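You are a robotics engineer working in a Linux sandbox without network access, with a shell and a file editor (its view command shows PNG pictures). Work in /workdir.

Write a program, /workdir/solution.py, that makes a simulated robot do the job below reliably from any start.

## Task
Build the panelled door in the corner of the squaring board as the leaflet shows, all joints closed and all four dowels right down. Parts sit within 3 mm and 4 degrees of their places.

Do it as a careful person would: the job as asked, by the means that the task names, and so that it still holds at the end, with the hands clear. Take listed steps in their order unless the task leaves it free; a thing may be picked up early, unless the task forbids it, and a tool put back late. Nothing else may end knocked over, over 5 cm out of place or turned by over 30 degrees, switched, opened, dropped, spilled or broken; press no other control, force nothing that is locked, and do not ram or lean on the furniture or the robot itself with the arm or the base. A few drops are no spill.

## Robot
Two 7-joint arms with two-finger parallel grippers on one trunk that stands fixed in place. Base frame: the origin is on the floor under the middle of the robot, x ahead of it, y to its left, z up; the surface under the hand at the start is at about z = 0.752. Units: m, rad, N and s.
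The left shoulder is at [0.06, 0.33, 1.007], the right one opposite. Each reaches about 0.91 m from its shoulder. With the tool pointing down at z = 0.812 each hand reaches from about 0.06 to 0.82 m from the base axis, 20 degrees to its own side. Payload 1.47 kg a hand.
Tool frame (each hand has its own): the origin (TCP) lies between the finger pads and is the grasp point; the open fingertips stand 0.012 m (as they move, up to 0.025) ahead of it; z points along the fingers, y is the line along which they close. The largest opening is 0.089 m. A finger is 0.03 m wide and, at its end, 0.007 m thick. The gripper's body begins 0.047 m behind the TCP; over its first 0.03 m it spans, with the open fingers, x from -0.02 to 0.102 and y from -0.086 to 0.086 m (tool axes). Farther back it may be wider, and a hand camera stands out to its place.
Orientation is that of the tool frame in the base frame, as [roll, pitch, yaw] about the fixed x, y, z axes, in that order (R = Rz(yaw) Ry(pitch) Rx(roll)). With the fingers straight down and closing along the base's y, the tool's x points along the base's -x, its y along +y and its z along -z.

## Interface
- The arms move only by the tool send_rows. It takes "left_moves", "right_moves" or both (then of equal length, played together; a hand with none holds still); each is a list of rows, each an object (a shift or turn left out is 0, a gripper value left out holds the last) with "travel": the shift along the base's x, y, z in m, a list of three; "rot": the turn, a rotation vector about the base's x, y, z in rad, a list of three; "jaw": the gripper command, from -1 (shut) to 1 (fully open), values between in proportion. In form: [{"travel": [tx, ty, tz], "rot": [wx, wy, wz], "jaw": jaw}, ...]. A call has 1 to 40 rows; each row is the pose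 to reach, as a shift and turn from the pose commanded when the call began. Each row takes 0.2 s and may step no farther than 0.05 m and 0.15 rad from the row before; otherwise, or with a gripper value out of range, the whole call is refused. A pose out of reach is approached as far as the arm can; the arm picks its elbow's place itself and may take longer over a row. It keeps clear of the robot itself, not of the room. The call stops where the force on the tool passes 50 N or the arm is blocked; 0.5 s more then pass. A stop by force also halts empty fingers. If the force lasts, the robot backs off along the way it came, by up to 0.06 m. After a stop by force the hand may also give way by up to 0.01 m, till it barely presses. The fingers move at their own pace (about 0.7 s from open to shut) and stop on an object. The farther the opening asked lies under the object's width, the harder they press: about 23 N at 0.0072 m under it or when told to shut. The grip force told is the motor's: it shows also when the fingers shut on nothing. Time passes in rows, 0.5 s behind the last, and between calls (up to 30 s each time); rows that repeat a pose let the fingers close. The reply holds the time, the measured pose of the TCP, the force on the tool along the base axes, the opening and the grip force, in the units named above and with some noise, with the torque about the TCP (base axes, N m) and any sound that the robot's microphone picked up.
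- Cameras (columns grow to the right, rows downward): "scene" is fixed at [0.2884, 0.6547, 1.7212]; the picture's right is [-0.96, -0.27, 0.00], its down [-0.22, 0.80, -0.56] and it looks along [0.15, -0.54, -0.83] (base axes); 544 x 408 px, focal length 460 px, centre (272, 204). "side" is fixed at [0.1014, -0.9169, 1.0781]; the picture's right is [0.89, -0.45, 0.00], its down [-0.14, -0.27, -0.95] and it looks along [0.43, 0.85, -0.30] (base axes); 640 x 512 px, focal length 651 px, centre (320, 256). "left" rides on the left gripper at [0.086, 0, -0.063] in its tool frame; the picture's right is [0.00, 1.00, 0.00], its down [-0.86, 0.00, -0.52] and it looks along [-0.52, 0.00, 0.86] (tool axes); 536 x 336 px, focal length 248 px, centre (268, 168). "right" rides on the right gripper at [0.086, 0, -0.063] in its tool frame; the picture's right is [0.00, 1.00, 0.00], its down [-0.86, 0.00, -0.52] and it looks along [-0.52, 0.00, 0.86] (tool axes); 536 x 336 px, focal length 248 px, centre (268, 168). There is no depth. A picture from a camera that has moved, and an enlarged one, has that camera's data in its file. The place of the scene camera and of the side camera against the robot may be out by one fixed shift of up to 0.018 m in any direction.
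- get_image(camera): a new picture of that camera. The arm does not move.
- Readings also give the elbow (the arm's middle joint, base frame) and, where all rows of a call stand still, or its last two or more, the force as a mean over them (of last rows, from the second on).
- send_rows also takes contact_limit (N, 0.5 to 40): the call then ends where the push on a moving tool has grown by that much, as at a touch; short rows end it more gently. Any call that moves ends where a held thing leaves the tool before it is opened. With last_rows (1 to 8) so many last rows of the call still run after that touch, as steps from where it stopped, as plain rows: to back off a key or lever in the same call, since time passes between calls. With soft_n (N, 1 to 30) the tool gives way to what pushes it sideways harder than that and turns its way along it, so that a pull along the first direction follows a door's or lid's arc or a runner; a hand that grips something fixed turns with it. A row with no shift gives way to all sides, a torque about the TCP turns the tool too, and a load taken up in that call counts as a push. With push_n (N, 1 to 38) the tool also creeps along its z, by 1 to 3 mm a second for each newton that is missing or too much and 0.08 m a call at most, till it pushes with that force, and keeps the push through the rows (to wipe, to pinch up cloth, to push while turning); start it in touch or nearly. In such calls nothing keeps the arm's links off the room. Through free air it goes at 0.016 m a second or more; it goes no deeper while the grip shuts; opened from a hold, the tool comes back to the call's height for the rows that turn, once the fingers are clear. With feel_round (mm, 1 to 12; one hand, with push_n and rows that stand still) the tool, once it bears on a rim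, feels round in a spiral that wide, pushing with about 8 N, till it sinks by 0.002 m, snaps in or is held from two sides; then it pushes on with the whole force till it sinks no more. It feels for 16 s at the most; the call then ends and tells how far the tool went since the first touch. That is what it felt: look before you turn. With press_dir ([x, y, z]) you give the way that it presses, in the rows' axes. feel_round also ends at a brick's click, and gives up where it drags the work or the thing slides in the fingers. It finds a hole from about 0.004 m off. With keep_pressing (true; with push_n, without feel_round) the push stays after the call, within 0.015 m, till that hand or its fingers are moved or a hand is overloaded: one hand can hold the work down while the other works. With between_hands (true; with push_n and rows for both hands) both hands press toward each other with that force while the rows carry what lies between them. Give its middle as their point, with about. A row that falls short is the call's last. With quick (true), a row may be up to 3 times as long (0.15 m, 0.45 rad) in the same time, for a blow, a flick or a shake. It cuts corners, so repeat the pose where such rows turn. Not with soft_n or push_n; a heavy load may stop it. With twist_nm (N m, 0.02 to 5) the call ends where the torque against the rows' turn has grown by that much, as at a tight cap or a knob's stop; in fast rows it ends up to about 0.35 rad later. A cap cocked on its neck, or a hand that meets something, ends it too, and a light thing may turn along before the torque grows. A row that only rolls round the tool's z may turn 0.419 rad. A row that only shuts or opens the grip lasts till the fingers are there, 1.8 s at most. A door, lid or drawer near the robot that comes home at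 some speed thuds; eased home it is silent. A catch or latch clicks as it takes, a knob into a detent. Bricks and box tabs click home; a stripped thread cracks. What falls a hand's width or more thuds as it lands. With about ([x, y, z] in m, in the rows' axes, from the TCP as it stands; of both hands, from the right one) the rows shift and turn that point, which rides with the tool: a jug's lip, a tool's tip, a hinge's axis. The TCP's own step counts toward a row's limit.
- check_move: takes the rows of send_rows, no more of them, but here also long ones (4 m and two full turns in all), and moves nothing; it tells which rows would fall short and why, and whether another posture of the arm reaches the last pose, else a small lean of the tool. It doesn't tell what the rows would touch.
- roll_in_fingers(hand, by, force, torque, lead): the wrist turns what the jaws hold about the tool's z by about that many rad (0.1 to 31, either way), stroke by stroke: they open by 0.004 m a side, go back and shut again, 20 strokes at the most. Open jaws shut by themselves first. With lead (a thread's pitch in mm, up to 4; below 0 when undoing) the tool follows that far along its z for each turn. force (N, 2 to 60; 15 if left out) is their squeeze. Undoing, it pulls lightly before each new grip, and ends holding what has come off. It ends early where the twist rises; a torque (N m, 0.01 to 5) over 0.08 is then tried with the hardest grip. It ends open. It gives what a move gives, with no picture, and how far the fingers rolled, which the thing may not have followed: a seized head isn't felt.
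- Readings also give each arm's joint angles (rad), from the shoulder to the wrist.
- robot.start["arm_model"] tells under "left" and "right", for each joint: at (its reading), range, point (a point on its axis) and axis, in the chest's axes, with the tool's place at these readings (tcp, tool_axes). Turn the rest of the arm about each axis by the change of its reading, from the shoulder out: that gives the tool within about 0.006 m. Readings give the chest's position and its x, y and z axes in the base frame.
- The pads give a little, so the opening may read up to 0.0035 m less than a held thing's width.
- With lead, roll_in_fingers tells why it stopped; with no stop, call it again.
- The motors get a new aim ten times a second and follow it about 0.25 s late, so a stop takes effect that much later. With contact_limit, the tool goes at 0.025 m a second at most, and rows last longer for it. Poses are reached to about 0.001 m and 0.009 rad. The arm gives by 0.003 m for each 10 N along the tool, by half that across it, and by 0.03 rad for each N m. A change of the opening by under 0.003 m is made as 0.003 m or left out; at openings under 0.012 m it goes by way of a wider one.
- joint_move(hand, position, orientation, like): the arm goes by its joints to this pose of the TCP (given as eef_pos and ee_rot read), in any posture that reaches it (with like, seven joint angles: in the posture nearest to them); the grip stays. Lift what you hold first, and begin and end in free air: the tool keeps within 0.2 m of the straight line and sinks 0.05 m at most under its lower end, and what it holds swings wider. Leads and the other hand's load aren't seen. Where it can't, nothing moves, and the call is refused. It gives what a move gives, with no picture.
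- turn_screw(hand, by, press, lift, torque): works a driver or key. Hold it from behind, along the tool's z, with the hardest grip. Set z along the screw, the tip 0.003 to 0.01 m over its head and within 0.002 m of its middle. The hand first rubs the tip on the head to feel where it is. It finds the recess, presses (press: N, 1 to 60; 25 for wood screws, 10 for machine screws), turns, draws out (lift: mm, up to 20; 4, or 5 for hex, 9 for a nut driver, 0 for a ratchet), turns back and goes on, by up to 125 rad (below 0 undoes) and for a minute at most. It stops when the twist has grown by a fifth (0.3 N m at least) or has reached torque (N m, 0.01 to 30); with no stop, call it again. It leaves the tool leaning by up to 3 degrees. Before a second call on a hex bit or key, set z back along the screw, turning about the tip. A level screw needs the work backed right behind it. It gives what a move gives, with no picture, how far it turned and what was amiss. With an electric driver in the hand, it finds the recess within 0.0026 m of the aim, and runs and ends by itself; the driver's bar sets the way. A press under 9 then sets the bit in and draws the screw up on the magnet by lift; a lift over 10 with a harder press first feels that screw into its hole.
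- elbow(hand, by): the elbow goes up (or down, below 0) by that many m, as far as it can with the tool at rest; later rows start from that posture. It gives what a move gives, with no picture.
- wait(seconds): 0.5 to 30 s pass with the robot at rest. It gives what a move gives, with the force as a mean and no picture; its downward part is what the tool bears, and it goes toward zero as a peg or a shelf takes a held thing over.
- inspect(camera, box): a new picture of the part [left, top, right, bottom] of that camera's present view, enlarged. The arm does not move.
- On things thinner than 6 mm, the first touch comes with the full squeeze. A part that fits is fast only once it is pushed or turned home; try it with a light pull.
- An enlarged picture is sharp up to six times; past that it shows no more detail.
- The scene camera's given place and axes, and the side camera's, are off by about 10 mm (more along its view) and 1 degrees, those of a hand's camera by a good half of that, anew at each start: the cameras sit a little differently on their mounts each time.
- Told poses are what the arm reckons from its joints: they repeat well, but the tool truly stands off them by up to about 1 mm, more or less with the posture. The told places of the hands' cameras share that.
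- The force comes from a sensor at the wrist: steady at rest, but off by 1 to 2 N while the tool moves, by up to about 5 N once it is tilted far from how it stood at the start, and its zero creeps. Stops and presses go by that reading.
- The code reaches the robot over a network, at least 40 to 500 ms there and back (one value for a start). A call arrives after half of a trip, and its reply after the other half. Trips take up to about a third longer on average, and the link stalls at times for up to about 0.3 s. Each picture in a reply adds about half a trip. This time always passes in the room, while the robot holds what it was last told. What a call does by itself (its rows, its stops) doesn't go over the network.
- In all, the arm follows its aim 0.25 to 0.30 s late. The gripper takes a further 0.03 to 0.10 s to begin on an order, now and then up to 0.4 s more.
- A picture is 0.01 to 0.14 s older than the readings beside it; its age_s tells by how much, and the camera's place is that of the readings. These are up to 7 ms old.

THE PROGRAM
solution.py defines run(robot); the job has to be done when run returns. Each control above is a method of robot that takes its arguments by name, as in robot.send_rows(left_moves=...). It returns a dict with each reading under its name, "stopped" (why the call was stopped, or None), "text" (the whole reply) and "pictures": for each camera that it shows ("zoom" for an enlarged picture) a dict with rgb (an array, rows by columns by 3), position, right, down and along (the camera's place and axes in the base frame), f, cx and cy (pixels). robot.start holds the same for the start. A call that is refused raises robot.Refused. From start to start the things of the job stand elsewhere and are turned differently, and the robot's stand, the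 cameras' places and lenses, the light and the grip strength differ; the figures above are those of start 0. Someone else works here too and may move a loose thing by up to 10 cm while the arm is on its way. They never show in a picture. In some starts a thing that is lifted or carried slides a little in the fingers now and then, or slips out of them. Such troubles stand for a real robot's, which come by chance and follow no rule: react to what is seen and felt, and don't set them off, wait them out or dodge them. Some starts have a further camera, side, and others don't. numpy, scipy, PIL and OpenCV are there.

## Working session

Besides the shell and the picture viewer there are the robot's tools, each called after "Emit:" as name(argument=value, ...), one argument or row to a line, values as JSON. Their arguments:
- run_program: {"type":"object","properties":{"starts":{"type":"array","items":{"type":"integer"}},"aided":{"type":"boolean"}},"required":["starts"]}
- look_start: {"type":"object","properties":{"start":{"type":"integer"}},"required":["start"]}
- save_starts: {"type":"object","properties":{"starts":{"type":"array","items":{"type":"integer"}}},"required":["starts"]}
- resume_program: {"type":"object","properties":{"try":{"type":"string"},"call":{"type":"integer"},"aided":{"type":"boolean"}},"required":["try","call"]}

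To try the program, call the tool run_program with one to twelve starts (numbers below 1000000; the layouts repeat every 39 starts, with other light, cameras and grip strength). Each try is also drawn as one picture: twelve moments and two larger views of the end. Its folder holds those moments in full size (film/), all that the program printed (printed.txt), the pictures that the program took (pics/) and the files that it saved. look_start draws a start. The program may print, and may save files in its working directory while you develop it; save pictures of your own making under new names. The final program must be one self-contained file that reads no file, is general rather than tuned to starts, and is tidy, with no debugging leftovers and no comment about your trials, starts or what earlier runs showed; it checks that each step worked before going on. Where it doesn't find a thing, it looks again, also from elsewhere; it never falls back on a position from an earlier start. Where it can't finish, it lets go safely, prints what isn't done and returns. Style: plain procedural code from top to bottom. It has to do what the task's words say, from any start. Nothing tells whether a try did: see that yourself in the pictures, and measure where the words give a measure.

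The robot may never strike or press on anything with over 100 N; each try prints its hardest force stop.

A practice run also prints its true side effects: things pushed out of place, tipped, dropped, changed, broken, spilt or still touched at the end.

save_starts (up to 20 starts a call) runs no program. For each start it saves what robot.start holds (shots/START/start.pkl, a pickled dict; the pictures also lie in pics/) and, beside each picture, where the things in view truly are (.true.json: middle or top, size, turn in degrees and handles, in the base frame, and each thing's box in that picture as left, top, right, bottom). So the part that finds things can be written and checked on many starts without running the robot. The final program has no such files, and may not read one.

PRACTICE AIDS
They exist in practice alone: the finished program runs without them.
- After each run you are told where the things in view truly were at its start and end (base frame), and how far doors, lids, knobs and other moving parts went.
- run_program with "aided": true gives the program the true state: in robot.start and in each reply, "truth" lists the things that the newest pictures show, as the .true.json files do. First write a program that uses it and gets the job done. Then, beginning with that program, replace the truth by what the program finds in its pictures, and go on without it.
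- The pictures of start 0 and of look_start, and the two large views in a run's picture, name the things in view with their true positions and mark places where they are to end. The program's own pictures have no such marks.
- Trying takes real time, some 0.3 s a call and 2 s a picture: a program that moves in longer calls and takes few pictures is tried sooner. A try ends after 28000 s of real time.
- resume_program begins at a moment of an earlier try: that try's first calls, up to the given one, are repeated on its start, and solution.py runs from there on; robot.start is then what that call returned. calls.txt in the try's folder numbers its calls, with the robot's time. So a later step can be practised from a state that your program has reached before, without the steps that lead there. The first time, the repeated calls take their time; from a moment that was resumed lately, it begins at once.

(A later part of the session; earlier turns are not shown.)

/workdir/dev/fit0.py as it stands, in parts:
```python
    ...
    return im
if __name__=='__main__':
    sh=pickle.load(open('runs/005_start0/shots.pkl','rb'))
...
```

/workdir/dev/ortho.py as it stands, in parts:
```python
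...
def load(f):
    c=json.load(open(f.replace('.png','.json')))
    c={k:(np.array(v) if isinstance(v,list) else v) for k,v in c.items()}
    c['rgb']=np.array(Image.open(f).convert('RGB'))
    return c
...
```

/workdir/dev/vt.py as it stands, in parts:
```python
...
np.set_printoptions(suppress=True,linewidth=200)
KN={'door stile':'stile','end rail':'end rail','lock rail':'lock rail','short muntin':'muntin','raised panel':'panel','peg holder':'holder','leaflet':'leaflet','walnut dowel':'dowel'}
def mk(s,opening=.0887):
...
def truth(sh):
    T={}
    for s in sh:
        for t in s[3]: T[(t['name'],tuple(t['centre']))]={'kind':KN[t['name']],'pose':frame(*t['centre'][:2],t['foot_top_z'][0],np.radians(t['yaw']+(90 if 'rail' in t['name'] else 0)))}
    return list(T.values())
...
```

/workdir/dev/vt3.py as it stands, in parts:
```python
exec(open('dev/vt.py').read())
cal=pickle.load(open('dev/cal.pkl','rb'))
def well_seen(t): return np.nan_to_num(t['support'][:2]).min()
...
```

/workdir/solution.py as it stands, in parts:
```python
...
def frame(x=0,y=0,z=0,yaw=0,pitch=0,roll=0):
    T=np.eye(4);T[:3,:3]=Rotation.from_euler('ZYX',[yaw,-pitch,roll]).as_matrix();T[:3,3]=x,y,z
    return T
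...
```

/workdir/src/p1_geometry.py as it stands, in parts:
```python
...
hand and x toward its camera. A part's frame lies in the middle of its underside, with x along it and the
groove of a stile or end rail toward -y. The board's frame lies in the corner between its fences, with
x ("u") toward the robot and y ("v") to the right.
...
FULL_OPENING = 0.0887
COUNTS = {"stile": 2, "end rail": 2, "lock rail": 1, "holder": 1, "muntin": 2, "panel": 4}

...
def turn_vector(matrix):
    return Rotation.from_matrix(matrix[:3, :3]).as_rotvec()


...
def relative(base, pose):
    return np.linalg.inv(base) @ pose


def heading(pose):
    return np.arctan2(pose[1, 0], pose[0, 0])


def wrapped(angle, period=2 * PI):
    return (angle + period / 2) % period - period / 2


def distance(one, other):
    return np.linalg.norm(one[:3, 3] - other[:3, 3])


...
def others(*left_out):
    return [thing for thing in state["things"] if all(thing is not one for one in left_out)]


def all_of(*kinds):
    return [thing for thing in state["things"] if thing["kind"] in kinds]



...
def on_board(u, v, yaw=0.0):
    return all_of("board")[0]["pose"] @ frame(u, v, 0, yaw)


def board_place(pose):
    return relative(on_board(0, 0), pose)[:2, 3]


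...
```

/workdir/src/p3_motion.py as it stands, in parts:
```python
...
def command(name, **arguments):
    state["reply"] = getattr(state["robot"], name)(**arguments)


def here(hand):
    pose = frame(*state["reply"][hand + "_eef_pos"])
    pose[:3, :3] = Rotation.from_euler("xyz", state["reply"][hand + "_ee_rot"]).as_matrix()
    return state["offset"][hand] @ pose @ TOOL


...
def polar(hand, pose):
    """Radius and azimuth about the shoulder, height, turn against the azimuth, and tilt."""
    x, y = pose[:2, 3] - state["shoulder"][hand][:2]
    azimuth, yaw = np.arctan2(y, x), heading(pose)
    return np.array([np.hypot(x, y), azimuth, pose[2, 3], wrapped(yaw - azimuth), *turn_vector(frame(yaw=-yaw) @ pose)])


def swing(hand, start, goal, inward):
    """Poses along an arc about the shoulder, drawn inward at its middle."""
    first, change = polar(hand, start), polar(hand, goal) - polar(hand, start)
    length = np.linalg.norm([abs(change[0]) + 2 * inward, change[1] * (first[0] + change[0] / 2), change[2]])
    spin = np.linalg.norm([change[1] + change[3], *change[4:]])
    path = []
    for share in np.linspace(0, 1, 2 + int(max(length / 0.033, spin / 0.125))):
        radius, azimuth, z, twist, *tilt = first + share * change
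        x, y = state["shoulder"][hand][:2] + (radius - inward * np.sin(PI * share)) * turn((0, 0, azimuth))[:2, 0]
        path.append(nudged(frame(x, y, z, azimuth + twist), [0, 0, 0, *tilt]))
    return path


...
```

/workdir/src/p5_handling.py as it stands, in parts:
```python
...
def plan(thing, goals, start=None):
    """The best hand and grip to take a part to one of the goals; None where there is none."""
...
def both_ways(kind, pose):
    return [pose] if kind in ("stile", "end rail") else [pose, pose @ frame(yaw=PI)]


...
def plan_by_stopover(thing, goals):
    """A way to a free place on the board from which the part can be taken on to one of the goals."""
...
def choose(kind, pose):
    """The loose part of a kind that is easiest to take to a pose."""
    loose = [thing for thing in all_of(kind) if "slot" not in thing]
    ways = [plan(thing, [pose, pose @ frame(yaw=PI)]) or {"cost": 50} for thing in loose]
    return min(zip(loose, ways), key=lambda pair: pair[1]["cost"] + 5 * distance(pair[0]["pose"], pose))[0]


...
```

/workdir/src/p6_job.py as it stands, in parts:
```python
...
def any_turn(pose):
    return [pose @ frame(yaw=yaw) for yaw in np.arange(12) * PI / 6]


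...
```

```bash
cd /workdir && python - <<'E'
s=open('src/p3_motion.py').read()
s=s.replace('''    first, change = polar(hand, start), polar(hand, goal) - polar(hand, start)
''','''    first, wrist = polar(hand, start), SIDES[hand] * state["reply"][hand + "_joint angles"][6]
    first[3] = wrist + wrapped(first[3] - wrist)
    change = polar(hand, goal) - first
''')
open('src/p3_motion.py','w').write(s)
E
cat > dev/tail.py <<'E'


# ======== development tail
import pickle, time, traceback, os
np.set_printoptions(suppress=True, linewidth=200)
DEV = {"n": 0, "truth": [], "shots": [], "depth": 0}
KN = {'door stile': 'stile', 'end rail': 'end rail', 'lock rail': 'lock rail', 'short muntin': 'muntin', 'raised panel': 'panel', 'peg holder': 'holder', 'leaflet': 'leaflet', 'walnut dowel': 'dowel'}
def log(*a):
    with open('log.txt', 'a') as f: print(' ' * DEV['depth'] + ' '.join(map(str, a)), file=f)
def show(p):
    if p is None: return '-'
    if all_of('board') and -.05 < board_place(p)[0] < .33 and -.05 < board_place(p)[1] < .33:
        q = relative(on_board(0, 0), p); return 'B(%.1f %.1f %.1f %.1f)' % (*q[:3, 3] * 1e3, np.degrees(heading(q)))
    return '(%.1f %.1f %.1f %.1f)' % (*p[:3, 3] * 1e3, np.degrees(heading(p)))
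def true_of(t):
    c = [q for q in DEV['truth'] if KN.get(q['name']) == t['kind']]
    if not c: return ''
    q = min(c, key=lambda q: np.linalg.norm(np.array(q['centre'][:2]) - t['pose'][:2, 3]))
    e = relative(t['pose'], frame(*q['centre'][:2], q['foot_top_z'][0], np.radians(q['yaw'] + (90 if 'rail' in q['name'] else 0))))
    return 'truth-est(%.1f %.1f %.1f %.0f tilt %s)' % (*e[:3, 3] * 1e3, np.degrees(heading(e)), q['tilt'])
class Spy:
    def __init__(s, r): s.r = r; s.start = r.start; s.Refused = r.Refused
    def __getattr__(s, name):
        def f(**k):
            r = getattr(s.r, name)(**k); DEV['n'] += 1
            if r.get('truth') is not None and r.get('pictures'): DEV['truth'] = r['truth']
            if name == 'send_rows':
                h = 'left' if 'left_moves' in k else 'right'; state['reply'] = r; q = r[h + '_joint angles']
                snd = [l for l in r['text'].split('\n') if any(w in l.lower() for w in ('sound', 'thud', 'click', 'short'))]
                log('#%d' % DEV['n'], h[0], len(k[h + '_moves']), 'L%s' % k.get('contact_limit', ''), show(here(h)), 'F', r[h + '_force'], 'w', r[h + '_grip_width'], r[h + '_finger_force'], 'j3,5,7 %.2f %.2f %.2f' % (q[2], q[4], q[6]), 't', r['time_s'], (r['stopped'] or '')[:110], *snd)
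            return r
        return f
def traced(name, before, after):
    inner = globals()[name]
    def f(*a, **k):
        log('>' + name, before(*a, **k)); DEV['depth'] += 1
        try: r = inner(*a, **k)
        finally: DEV['depth'] -= 1
        if after: log('<' + name, after(r, *a, **k))
        return r
    globals()[name] = f
def wayinfo(w, *a):
    g = w['grip']; r = Rotation.from_matrix(g[:3, :3]).as_euler('ZYX', degrees=True)
    return '%s %s cost %.1f shift %.0f z %.1f ypr %s open %.0f from %s to %s' % (w['hand'], w['thing']['kind'], w['cost'], g[0, 3] * 1e3, g[2, 3] * 1e3, np.round(r), w['opening'] * 1e3, show(w['thing']['pose']), show(w['goal']))
_look, _confirm, _depth, _move = look, confirm, groove_depth, move
def look(hand):
    p = _look(hand)
    DEV['shots'].append({**{k: v for k, v in p.items() if k not in ('rgb', 'clear')}, 'n': DEV['n'], 'truth': DEV['truth'], 'things': [dict(t) for t in state['things']]})
    pickle.dump((DEV['shots'], state['mount'], state['offset']), open('shots.pkl', 'wb'))
    log('#%d picture' % DEV['n'], hand)
    return p
def confirm(pictures, thing, reach=0.005):
    f = fit(pictures, thing['kind'], thing['pose'], others(thing), reach); old = thing['pose']
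    r = _confirm(pictures, thing, reach)
    log('confirm', r, thing['kind'], show(f['pose']), 'moved %.1f' % (distance(old, f['pose']) * 1e3), np.round(f['support'], 2), round(f['seen'], 2), true_of(f))
    return r
def groove_depth(p, rail, side):
    d = _depth(p, rail, side); log('groove', side, round(float(d), 3), true_of(rail)); return d
def move(hand, *path, **k):
    r = _move(hand, *path, **k)
    if r and path and distance(here(hand), path[-1]) > .003: log('!! OFF', np.round((here(hand) - path[-1])[:3, 3] * 1e3, 1), np.round(turn_vector(relative(path[-1], here(hand))), 3))
    return r
for _n in ('take', 'take_dowel'): traced(_n, wayinfo, lambda r, *a: r)
for _n in ('carry', 'drop_in'): traced(_n, lambda w: '', None)
traced('press_down', lambda w: '', lambda r, w: round(r * 1e3, 1))
traced('find_again', lambda h, t: (h, t['kind'], show(t['pose'])), lambda r, h, t: (show(t['pose']), true_of(t)))
traced('push', lambda face, *a, **k: (show(face), np.round(a, 4)), lambda r, *a, **k: 'short %.1f' % (r * 1e3))
def stepper(i, name, step):
    def f(*a):
        if i < FIRST or i > LAST: return
        log('==== step', i, name, 'after call', DEV['n'], 'real', round(time.time() - DEV['t0']), 'cpu', round(time.process_time()))
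        pickle.dump(({k: v for k, v in state.items() if k not in ('robot', 'reply')}, DEV['n']), open('state%d.pkl' % i, 'wb'))
        step(*a)
        if i == 0:
            for t in state['things']: log(t['kind'], np.round(t['pose'][:2, 3], 4), round(np.degrees(heading(t['pose']))), np.round(t.get('support', 0), 2), round(float(t.get('merit', 0)), 2))
            log('offset', np.round(state['offset']['left'][:2, 3] * 1e3, 1))
    return f
STEPS = [(n, stepper(i, n, s), a) for i, (n, s, a) in enumerate(STEPS)]
_run, _begin, _park = run, begin, park
def begin(robot):
    if not RESUME: return _begin(robot)
    saved, DEV['n'] = pickle.load(open('/workdir/runs/%s/state%d.pkl' % (RESUME, FIRST), 'rb'))
    state.update(saved, robot=robot, reply=robot.start)
    if 'left_eef_pos' not in robot.start: command('wait', seconds=.5)
    def once(h): globals()['park'] = _park
    globals()['park'] = once
def run(robot):
    DEV['t0'] = time.time()
    try: _run(Spy(robot))
    except Exception: log(traceback.format_exc()); print(traceback.format_exc()[-600:])
    log('==== end', DEV['n'], 'real', round(time.time() - DEV['t0']), 'cpu', round(time.process_time()))
E
cat > build.sh <<'E'
#!/bin/bash
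# build.sh final | build.sh [first last resume]
cd /workdir
cat src/p[1-9]_*.py > /tmp/main.py
if [ "$1" = final ]; then cp /tmp/main.py solution.py; else
{ cat /tmp/main.py; echo; echo "FIRST, LAST, RESUME = ${1:-0}, ${2:-99}, '${3}'"; cat dev/tail.py; } > solution.py; fi
python -c "import ast;ast.parse(open('/workdir/solution.py').read())" && wc -l /tmp/main.py
E
chmod +x build.sh; ./build.sh
cat > dev/pt.py <<'E'
import pickle,time,sys
exec(open('/tmp/main.py').read())
np.set_printoptions(suppress=True,linewidth=200)
KN={'door stile':'stile','end rail':'end rail','lock rail':'lock rail','short muntin':'muntin','raised panel':'panel','peg holder':'holder','leaflet':'leaflet','walnut dowel':'dowel'}
L=pickle.load(open('dev/layouts.pkl','rb'));cal=pickle.load(open('dev/cal.pkl','rb'))
def setup(n):
    th=[]
    for t in L[n]:
        k=KN[t['name']];p=frame(*t['centre'][:2],t['foot_top_z'][0],np.radians(t['yaw']+(90 if 'rail' in k else 0)))
        if k=='leaflet': p=p@frame(yaw=PI/2)@frame(-.096)
        th.append({'kind':k,'pose':p})
    state.update(things=[{'kind':'board','pose':cal[n][1]['left'] if n in cal else frame(.6461,.0957,.752,PI)}]+th,active='left',shoulder={h:np.array([.06,s*.33,1.007]) for h,s in SIDES.items()})
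def info(w):
    g=w['grip'];r=Rotation.from_matrix(g[:3,:3]).as_euler('ZYX',degrees=True)
    return '%s%.1f(s%.0f p%.0f r%.0f)'%(w['hand'][0],w['cost'],g[0,3]*1e3,r[1],r[2])
if __name__=='__main__':
  for n in [0]+list(cal):
    setup(n);o=[];t0=time.time()
    for kind,e,s in [('stile',(.22,.156,PI/2),(.02,.145,PI/2)),('end rail',(.15,.045,PI),(.101,.02,PI)),('end rail',(.15,.26,0),(.101,.27,0)),('lock rail',(.15,.145,0),(.101,.145,0))]+[(k,(.235,v,PI/2),(u,v,PI/2)) for k,u in(('panel',.063),('muntin',.101),('panel',.139)) for v in BAYS]+[('stile',(.24,.145,-PI/2),(.182,.145,-PI/2))]:
        e=on_board(*e);s=on_board(*s);t=choose(kind,e);g=both_ways(kind,e)
        w=plan(t,g);x=''
        if not w: w=plan_by_stopover(t,g);x='S'
        o.append(kind[:3]+':'+x+(info(w) if w else 'NONE!!'))
        if 'rail' in kind: 
            w=plan(t,[s],e);o.append('>'+(info(w) if w else 'NONE!!'))
        t['pose']=t['slot']=s
    holes=sorted((on_board(u,v) for u,v in HOLES),key=lambda p:-distance(p,all_of('holder')[0]['pose']))
    for i,h in enumerate(holes):
        d=choose('dowel',h);w=plan(d,any_turn(h));x=''
        if not w and plan(d,any_turn(h),holes[-1]): w=plan(d,any_turn(holes[-1]));x='S'
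        o.append('d:'+x+(info(w) if w else 'NONE!!'));d['pose']=d['slot']=h
    print(n,np.round(on_board(0,0)[:2,3],2),round(time.time()-t0),' '.join(o).replace('-0','0'))
E
python dev/pt.py
```

```text
1179 /tmp/main.pyTraceback (most recent call last):
  File "/workdir/dev/pt.py", line 27, in <module>
    holes=sorted((on_board(u,v) for u,v in HOLES),key=lambda p:-distance(p,all_of('holder')[0]['pose']))
  File "/workdir/dev/pt.py", line 27, in <lambda>
    holes=sorted((on_board(u,v) for u,v in HOLES),key=lambda p:-distance(p,all_of('holder')[0]['pose']))
                                                                           ~~~~~~~~~~~~~~~~^^^
IndexError: list index out of range
```

```bash
cd /workdir && python - <<'E'
s=open('dev/pt.py').read()
s=s.replace("    state.update(things=","    if not [t for t in th if t['kind']=='holder']:\n        d=[t['pose'] for t in th if t['kind']=='dowel'];th.append({'kind':'holder','pose':frame(*np.mean([p[:2,3] for p in d],0),.74,heading(d[0]))})\n    state.update(things=")
open('dev/pt.py','w').write(s)
E
python dev/pt.py
```

```text
0 [0.65 0.1 ] 5 sti:l0.1(s0 p0 r0) end:l0.3(s0 p0 r0) >l2.4(s0 p0 r0) end:l0.1(s0 p0 r0) >l0.1(s0 p0 r0) loc:r1.0(s0 p0 r0) >l0.1(s0 p0 r0) pan:l0.1(s0 p0 r0) pan:r0.9(s0 p0 r0) mun:r0.8(s0 p0 r0) mun:r1.9(s-8 p-20 r0) pan:r0.9(s0 p0 r0) pan:r0.9(s0 p0 r0) sti:l0.6(s0 p0 r0) d:l0.0(s0 p0 r0) d:l0.9(s0 p-20 r0) d:l0.0(s0 p0 r0) d:l0.0(s0 p0 r0)
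1 [0.75 0.1 ] 15 sti:l0.5(s0 p0 r0) end:l0.7(s0 p0 r0) >l2.4(s0 p0 r0) end:r3.5(s0 p0 r-7) >r0.7(s0 p0 r0) loc:r0.7(s0 p0 r0) >l0.1(s0 p0 r0) pan:l0.6(s-4 p-10 r0) pan:r1.0(s0 p0 r0) mun:r0.9(s0 p0 r0) mun:l3.5(s0 p0 r0) pan:r1.0(s0 p0 r0) pan:r1.0(s0 p0 r0) sti:l0.5(s0 p0 r0) d:Sl0.0(s0 p0 r0) d:l0.4(s0 p-10 r0) d:l0.4(s0 p-10 r0) d:l0.0(s0 p0 r0)
2 [0.7  0.14] 4 sti:l0.1(s0 p0 r0) end:l0.7(s0 p0 r0) >l2.4(s0 p0 r0) end:l0.5(s4 p-10 r0) >l0.1(s0 p0 r0) loc:r1.0(s0 p0 r0) >l0.1(s0 p0 r0) pan:l0.6(s-4 p-10 r0) pan:l0.5(s4 p-10 r0) mun:r1.0(s0 p0 r0) mun:r2.3(s0 p0 r0) pan:r1.0(s0 p0 r0) pan:r1.0(s0 p0 r0) sti:l0.5(s0 p0 r0) d:l0.0(s0 p0 r0) d:l0.9(s0 p-20 r0) d:l0.0(s0 p0 r0) d:l0.0(s0 p0 r0)
3 [0.75 0.04] 3 sti:l0.1(s0 p0 r0) end:l0.7(s0 p0 r0) >l2.4(s0 p0 r0) end:l1.1(s8 p-20 r0) >r0.7(s0 p0 r0) loc:r0.9(s0 p0 r0) >l0.5(s4 p-10 r0) pan:l1.0(s7 p-20 r0) pan:r1.1(s0 p0 r0) mun:r1.0(s0 p0 r0) mun:r1.1(s0 p0 r0) pan:r0.8(s0 p0 r0) pan:r1.0(s0 p0 r0) sti:l0.6(s0 p0 r0) d:l0.9(s0 p-20 r0) d:Sl0.4(s0 p-10 r0) d:l0.0(s0 p0 r0) d:l0.4(s0 p-10 r0)
4 [0.7  0.15] 2 sti:l0.1(s0 p0 r0) end:l0.0(s0 p0 r0) >l2.4(s0 p0 r0) end:l0.6(s0 p0 r0) >l0.1(s0 p0 r0) loc:r2.3(s4 p-10 r-4) >l0.1(s0 p0 r0) pan:l0.3(s0 p0 r0) pan:r0.9(s0 p0 r0) mun:r1.0(s0 p0 r0) mun:r0.9(s0 p0 r0) pan:l1.0(s-7 p-20 r0) pan:r1.0(s0 p0 r0) sti:l0.5(s0 p0 r0) d:l0.0(s0 p0 r0) d:l0.9(s6 p-20 r0) d:l0.0(s0 p0 r0) d:l0.4(s3 p-10 r0)
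5 [0.65 0.1 ] 3 sti:l0.1(s0 p0 r0) end:l0.0(s0 p0 r0) >l2.4(s0 p0 r0) end:l0.5(s0 p0 r0) >l0.1(s0 p0 r0) loc:r0.7(s0 p0 r0) >l0.1(s0 p0 r0) pan:l0.1(s0 p0 r0) pan:l0.9(s7 p-20 r0) mun:r0.9(s0 p0 r0) mun:r0.8(s0 p0 r0) pan:r0.9(s0 p0 r0) pan:r1.0(s0 p0 r0) sti:l0.6(s0 p0 r0) d:l0.0(s0 p0 r0) d:l0.9(s0 p-20 r0) d:l0.0(s0 p0 r0) d:l0.0(s0 p0 r0)
6 [ 0.65 -0.  ] 4 sti:l0.9(s30 p0 r0) end:l0.1(s0 p0 r0) >l2.5(s0 p0 r0) end:l1.8(s28 p20 r0) >r0.7(s0 p0 r0) loc:r2.9(s0 p0 r7) >l0.1(s0 p0 r0) pan:l0.5(s4 p-10 r0) pan:r1.0(s0 p0 r0) mun:r1.0(s0 p0 r0) mun:r1.1(s0 p0 r0) pan:r0.9(s0 p0 r0) pan:r1.0(s0 p0 r0) sti:l0.7(s0 p0 r0) d:l0.4(s0 p-10 r0) d:l1.3(s0 p-30 r0) d:l0.0(s0 p0 r0) d:l0.0(s0 p0 r0)
7 [0.75 0.14] 2 sti:l0.1(s0 p0 r0) end:l0.7(s0 p0 r0) >l2.4(s0 p0 r0) end:l0.2(s0 p0 r0) >l0.5(s4 p-10 r0) loc:r2.0(s12 p-30 r0) >l0.1(s0 p0 r0) pan:l0.1(s0 p0 r0) pan:l0.6(s-4 p-10 r0) mun:r0.9(s0 p0 r0) mun:r0.8(s0 p0 r0) pan:r1.0(s0 p0 r0) pan:r1.0(s0 p0 r0) sti:l0.5(s0 p0 r0) d:l0.0(s0 p0 r0) d:l1.3(s0 p-30 r0) d:l0.0(s0 p0 r0) d:l0.4(s0 p-10 r0)
8 [0.75 0.05] 4 sti:l0.1(s0 p0 r0) end:l0.0(s0 p0 r0) >l2.4(s0 p0 r0) end:l1.5(s8 p20 r0) >r0.7(s0 p0 r0) loc:r2.9(s-40 p0 r0) >l0.5(s4 p-10 r0) pan:r1.0(s0 p0 r0) pan:r1.0(s0 p0 r0) mun:r1.0(s0 p0 r0) mun:r1.3(s-4 p-10 r0) pan:r1.0(s0 p0 r0) pan:r0.9(s0 p0 r0) sti:l0.6(s0 p0 r0) d:l0.5(s-3 p-10 r0) d:Sl0.4(s0 p-10 r0) d:l0.0(s0 p0 r0) d:l0.4(s0 p-10 r0)
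9 [0.65 0.14] 3 sti:l0.1(s0 p0 r0) end:l0.0(s0 p0 r0) >l2.4(s0 p0 r0) end:l0.1(s0 p0 r0) >l0.1(s0 p0 r0) loc:r0.8(s0 p0 r0) >l0.1(s0 p0 r0) pan:l0.2(s0 p0 r0) pan:l0.5(s-4 p-10 r0) mun:r0.9(s0 p0 r0) mun:r0.8(s0 p0 r0) pan:r1.0(s0 p0 r0) pan:r0.8(s0 p0 r0) sti:l0.3(s0 p0 r0) d:l0.0(s0 p0 r0) d:l0.4(s0 p-10 r0) d:l0.0(s0 p0 r0) d:l0.0(s0 p0 r0)
10 [ 0.65 -0.01] 4 sti:l0.6(s0 p0 r0) end:l0.1(s0 p0 r0) >l2.5(s0 p0 r0) end:l1.0(s8 p-20 r0) >r0.7(s0 p0 r0) loc:r0.7(s0 p0 r0) >l0.1(s0 p0 r0) pan:r0.9(s0 p0 r0) pan:r0.9(s0 p0 r0) mun:r0.8(s0 p0 r0) mun:r1.0(s0 p0 r0) pan:r0.8(s0 p0 r0) pan:r1.1(s0 p0 r0) sti:l1.7(s0 p0 r0) d:l0.4(s0 p-10 r0) d:l1.3(s9 p-30 r0) d:l0.0(s0 p0 r0) d:l0.0(s0 p0 r0)
11 [0.75 0.1 ] 4 sti:l0.1(s0 p0 r0) end:l0.0(s0 p0 r0) >l2.4(s0 p0 r0) end:l1.6(s40 p0 r0) >r0.7(s0 p0 r0) loc:r1.0(s0 p0 r0) >l0.1(s0 p0 r0) pan:l0.6(s-4 p-10 r0) pan:r1.1(s0 p0 r0) mun:r1.0(s0 p0 r0) mun:r1.0(s0 p0 r0) pan:r0.8(s0 p0 r0) pan:r1.0(s0 p0 r0) sti:l0.5(s0 p0 r0) d:l0.4(s0 p-10 r0) d:Sl0.4(s0 p-10 r0) d:l0.0(s0 p0 r0) d:l0.4(s0 p-10 r0)
13 [0.75 0.15] 4 sti:l0.1(s0 p0 r0) end:l0.4(s0 p0 r0) >l2.4(s0 p0 r0) end:l2.9(s0 p0 r0) >l0.5(s4 p-10 r0) loc:r1.1(s0 p0 r0) >l0.1(s0 p0 r0) pan:r1.0(s0 p0 r0) pan:r1.0(s0 p0 r0) mun:r1.0(s0 p0 r0) mun:r3.2(s-12 p-30 r-4) pan:r1.0(s0 p0 r0) pan:r0.8(s0 p0 r0) sti:l0.5(s0 p0 r0) d:l0.0(s0 p0 r0) d:l1.3(s0 p-30 r0) d:l0.0(s0 p0 r0) d:l0.4(s0 p-10 r0)
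```

Emit:
run_program(
  starts=[0,1,2],
  aided=true,
)

```text
start 0: the program ran to its end; ended at 548 s after 307 calls; force stops 0; side effects: none; picture: runs/013_start0/film.png
truly, at the start (base frame, m): door stile middle [0.517, 0.17, 0.75], turned 1.0 degrees; end rail middle [0.525, 0.436, 0.75], turned 53.0 degrees; short muntin middle [0.468, -0.541, 0.75], turned -173.0 degrees; raised panel middle [0.521, -0.296, 0.75], turned -111.0 degrees; raised panel middle [0.404, -0.283, 0.75], turned -108.0 degrees; door stile middle [0.695, 0.246, 0.75], turned 1.0 degrees; end rail middle [0.381, 0.359, 0.75], turned 1.0 degrees; short muntin middle [0.545, -0.42, 0.75], turned -90.0 degrees; raised panel middle [0.478, -0.43, 0.75], turned -82.0 degrees; raised panel middle [0.388, -0.421, 0.75], turned -88.0 degrees; lock rail middle [0.62, -0.386, 0.75], turned -6.0 degrees; walnut dowel middle [0.658, 0.391, 0.771], turned -89.0 degrees; walnut dowel middle [0.702, 0.392, 0.771], turned -89.0 degrees; walnut dowel middle [0.659, 0.347, 0.771], turned -89.0 degrees; walnut dowel middle [0.703, 0.348, 0.771], turned -89.0 degrees; leaflet middle [0.843, -0.165, 0.873], turned -98.0 degrees
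truly, at the end (base frame, m): door stile middle [0.626, -0.05, 0.762], turned -90.0 degrees; end rail middle [0.545, -0.175, 0.762], turned 90.0 degrees; short muntin middle [0.507, 0.01, 0.762], turned -90.0 degrees; raised panel middle [0.584, -0.114, 0.762], turned -89.0 degrees; raised panel middle [0.584, 0.013, 0.762], turned -90.0 degrees; door stile middle [0.695, 0.246, 0.75], turned 1.0 degrees; end rail middle [0.545, 0.075, 0.762], turned -90.0 degrees; short muntin middle [0.545, -0.42, 0.75], turned -90.0 degrees; raised panel middle [0.478, -0.43, 0.75], turned -82.0 degrees; raised panel middle [0.388, -0.421, 0.75], turned -88.0 degrees; lock rail middle [0.545, -0.053, 0.762], turned -88.0 degrees; walnut dowel middle [0.658, 0.391, 0.771], turned -89.0 degrees; walnut dowel middle [0.702, 0.392, 0.771], turned -89.0 degrees; walnut dowel middle [0.659, 0.347, 0.771], turned -89.0 degrees; walnut dowel middle [0.703, 0.348, 0.771], turned -89.0 degrees
Stopped: a muntin is lost. Not done: the left muntin, the right muntin, the left near panel, the right near panel, the second stile, the dowels.

start 1: the program ran to its end; ended at 745 s after 355 calls; force stops 0; side effects: none; picture: runs/013_start1/film.png
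truly, at the start (base frame, m): door stile middle [0.671, 0.164, 0.75], turned -178.0 degrees; end rail middle [0.422, 0.062, 0.75], turned -178.0 degrees; short muntin middle [0.421, -0.179, 0.75], turned -96.0 degrees; raised panel middle [0.561, -0.297, 0.75], turned -96.0 degrees; raised panel middle [0.462, -0.295, 0.75], turned -87.0 degrees; door stile middle [0.605, 0.244, 0.75], turned 3.0 degrees; end rail middle [0.643, 0.506, 0.75], turned 113.0 degrees; short muntin middle [0.743, -0.417, 0.75], turned 107.0 degrees; raised panel middle [0.641, -0.519, 0.75], turned 82.0 degrees; raised panel middle [0.529, -0.529, 0.75], turned 61.0 degrees; lock rail middle [0.719, -0.259, 0.75], turned 115.0 degrees; walnut dowel middle [0.591, 0.385, 0.771], turned -87.0 degrees; walnut dowel middle [0.635, 0.388, 0.771], turned -87.0 degrees; walnut dowel middle [0.594, 0.342, 0.771], turned -87.0 degrees; walnut dowel middle [0.638, 0.344, 0.771], turned -87.0 degrees; peg holder middle [0.615, 0.365, 0.752], turned -87.0 degrees
truly, at the end (base frame, m): door stile middle [0.726, -0.05, 0.762], turned -90.0 degrees; end rail middle [0.645, -0.175, 0.762], turned 90.0 degrees; short muntin middle [0.421, -0.179, 0.75], turned -96.0 degrees; raised panel middle [0.683, 0.011, 0.762], turned -90.0 degrees; raised panel middle [0.684, -0.114, 0.762], turned -89.0 degrees; door stile middle [0.605, 0.244, 0.75], turned 3.0 degrees; end rail middle [0.645, 0.075, 0.762], turned -90.0 degrees; short muntin middle [0.606, 0.01, 0.762], turned -90.0 degrees; raised panel middle [0.641, -0.519, 0.75], turned 82.0 degrees; raised panel middle [0.529, -0.529, 0.75], turned 61.0 degrees; lock rail middle [0.645, -0.053, 0.762], turned 92.0 degrees; walnut dowel middle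 [0.591, 0.385, 0.771], turned -87.0 degrees; walnut dowel middle [0.635, 0.388, 0.771], turned -87.0 degrees; walnut dowel middle [0.594, 0.342, 0.771], turned -87.0 degrees; walnut dowel middle [0.638, 0.344, 0.771], turned -87.0 degrees; peg holder middle [0.615, 0.365, 0.752], turned -87.0 degrees
Stopped: a muntin is lost. Not done: the left muntin, the right muntin, the left near panel, the right near panel, the second stile, the dowels.

start 2: the program ran to its end; ended at 428 s after 251 calls; force stops 0; side effects: none; picture: runs/013_start2/film.png
truly, at the start (base frame, m): door stile middle [0.55, 0.22, 0.75], turned 0.0 degrees; end rail middle [0.79, 0.335, 0.75], turned 133.0 degrees; short muntin middle [0.601, -0.257, 0.75], turned -93.0 degrees; raised panel middle [0.523, -0.238, 0.75], turned -100.0 degrees; raised panel middle [0.394, -0.334, 0.75], turned 83.0 degrees; door stile middle [0.54, 0.293, 0.75], turned -6.0 degrees; end rail middle [0.462, 0.407, 0.75], turned 81.0 degrees; short muntin middle [0.588, -0.381, 0.75], turned -92.0 degrees; raised panel middle [0.525, -0.385, 0.75], turned -91.0 degrees; raised panel middle [0.486, -0.506, 0.75], turned 84.0 degrees; lock rail middle [0.683, -0.457, 0.75], turned 168.0 degrees; walnut dowel middle [0.63, 0.426, 0.771], turned -89.0 degrees; walnut dowel middle [0.674, 0.427, 0.771], turned -89.0 degrees; walnut dowel middle [0.631, 0.382, 0.771], turned -89.0 degrees; walnut dowel middle [0.675, 0.383, 0.771], turned -89.0 degrees; peg holder middle [0.653, 0.405, 0.752], turned -89.0 degrees
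truly, at the end (base frame, m): door stile middle [0.676, 0.0, 0.762], turned -90.0 degrees; end rail middle [0.561, -0.09, 0.762], turned 92.0 degrees; short muntin middle [0.601, -0.257, 0.75], turned -93.0 degrees; raised panel middle [0.523, -0.238, 0.75], turned -100.0 degrees; raised panel middle [0.394, -0.334, 0.75], turned 83.0 degrees; door stile middle [0.54, 0.293, 0.75], turned -6.0 degrees; end rail middle [0.595, 0.125, 0.762], turned -90.0 degrees; short muntin middle [0.588, -0.381, 0.75], turned -92.0 degrees; raised panel middle [0.525, -0.385, 0.75], turned -91.0 degrees; raised panel middle [0.486, -0.506, 0.75], turned 84.0 degrees; lock rail middle [0.683, -0.457, 0.75], turned 168.0 degrees; walnut dowel middle [0.63, 0.426, 0.771], turned -89.0 degrees; walnut dowel middle [0.674, 0.427, 0.771], turned -89.0 degrees; walnut dowel middle [0.631, 0.382, 0.771], turned -89.0 degrees; walnut dowel middle [0.675, 0.383, 0.771], turned -89.0 degrees; peg holder middle [0.653, 0.405, 0.752], turned -89.0 degrees
Stopped: a end rail could not be brought to the board. Not done: the right rail, the lock rail, the left far panel, the right far panel, the left muntin, the right muntin, the left near panel, the right near panel, the second stile, the dowels.
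```

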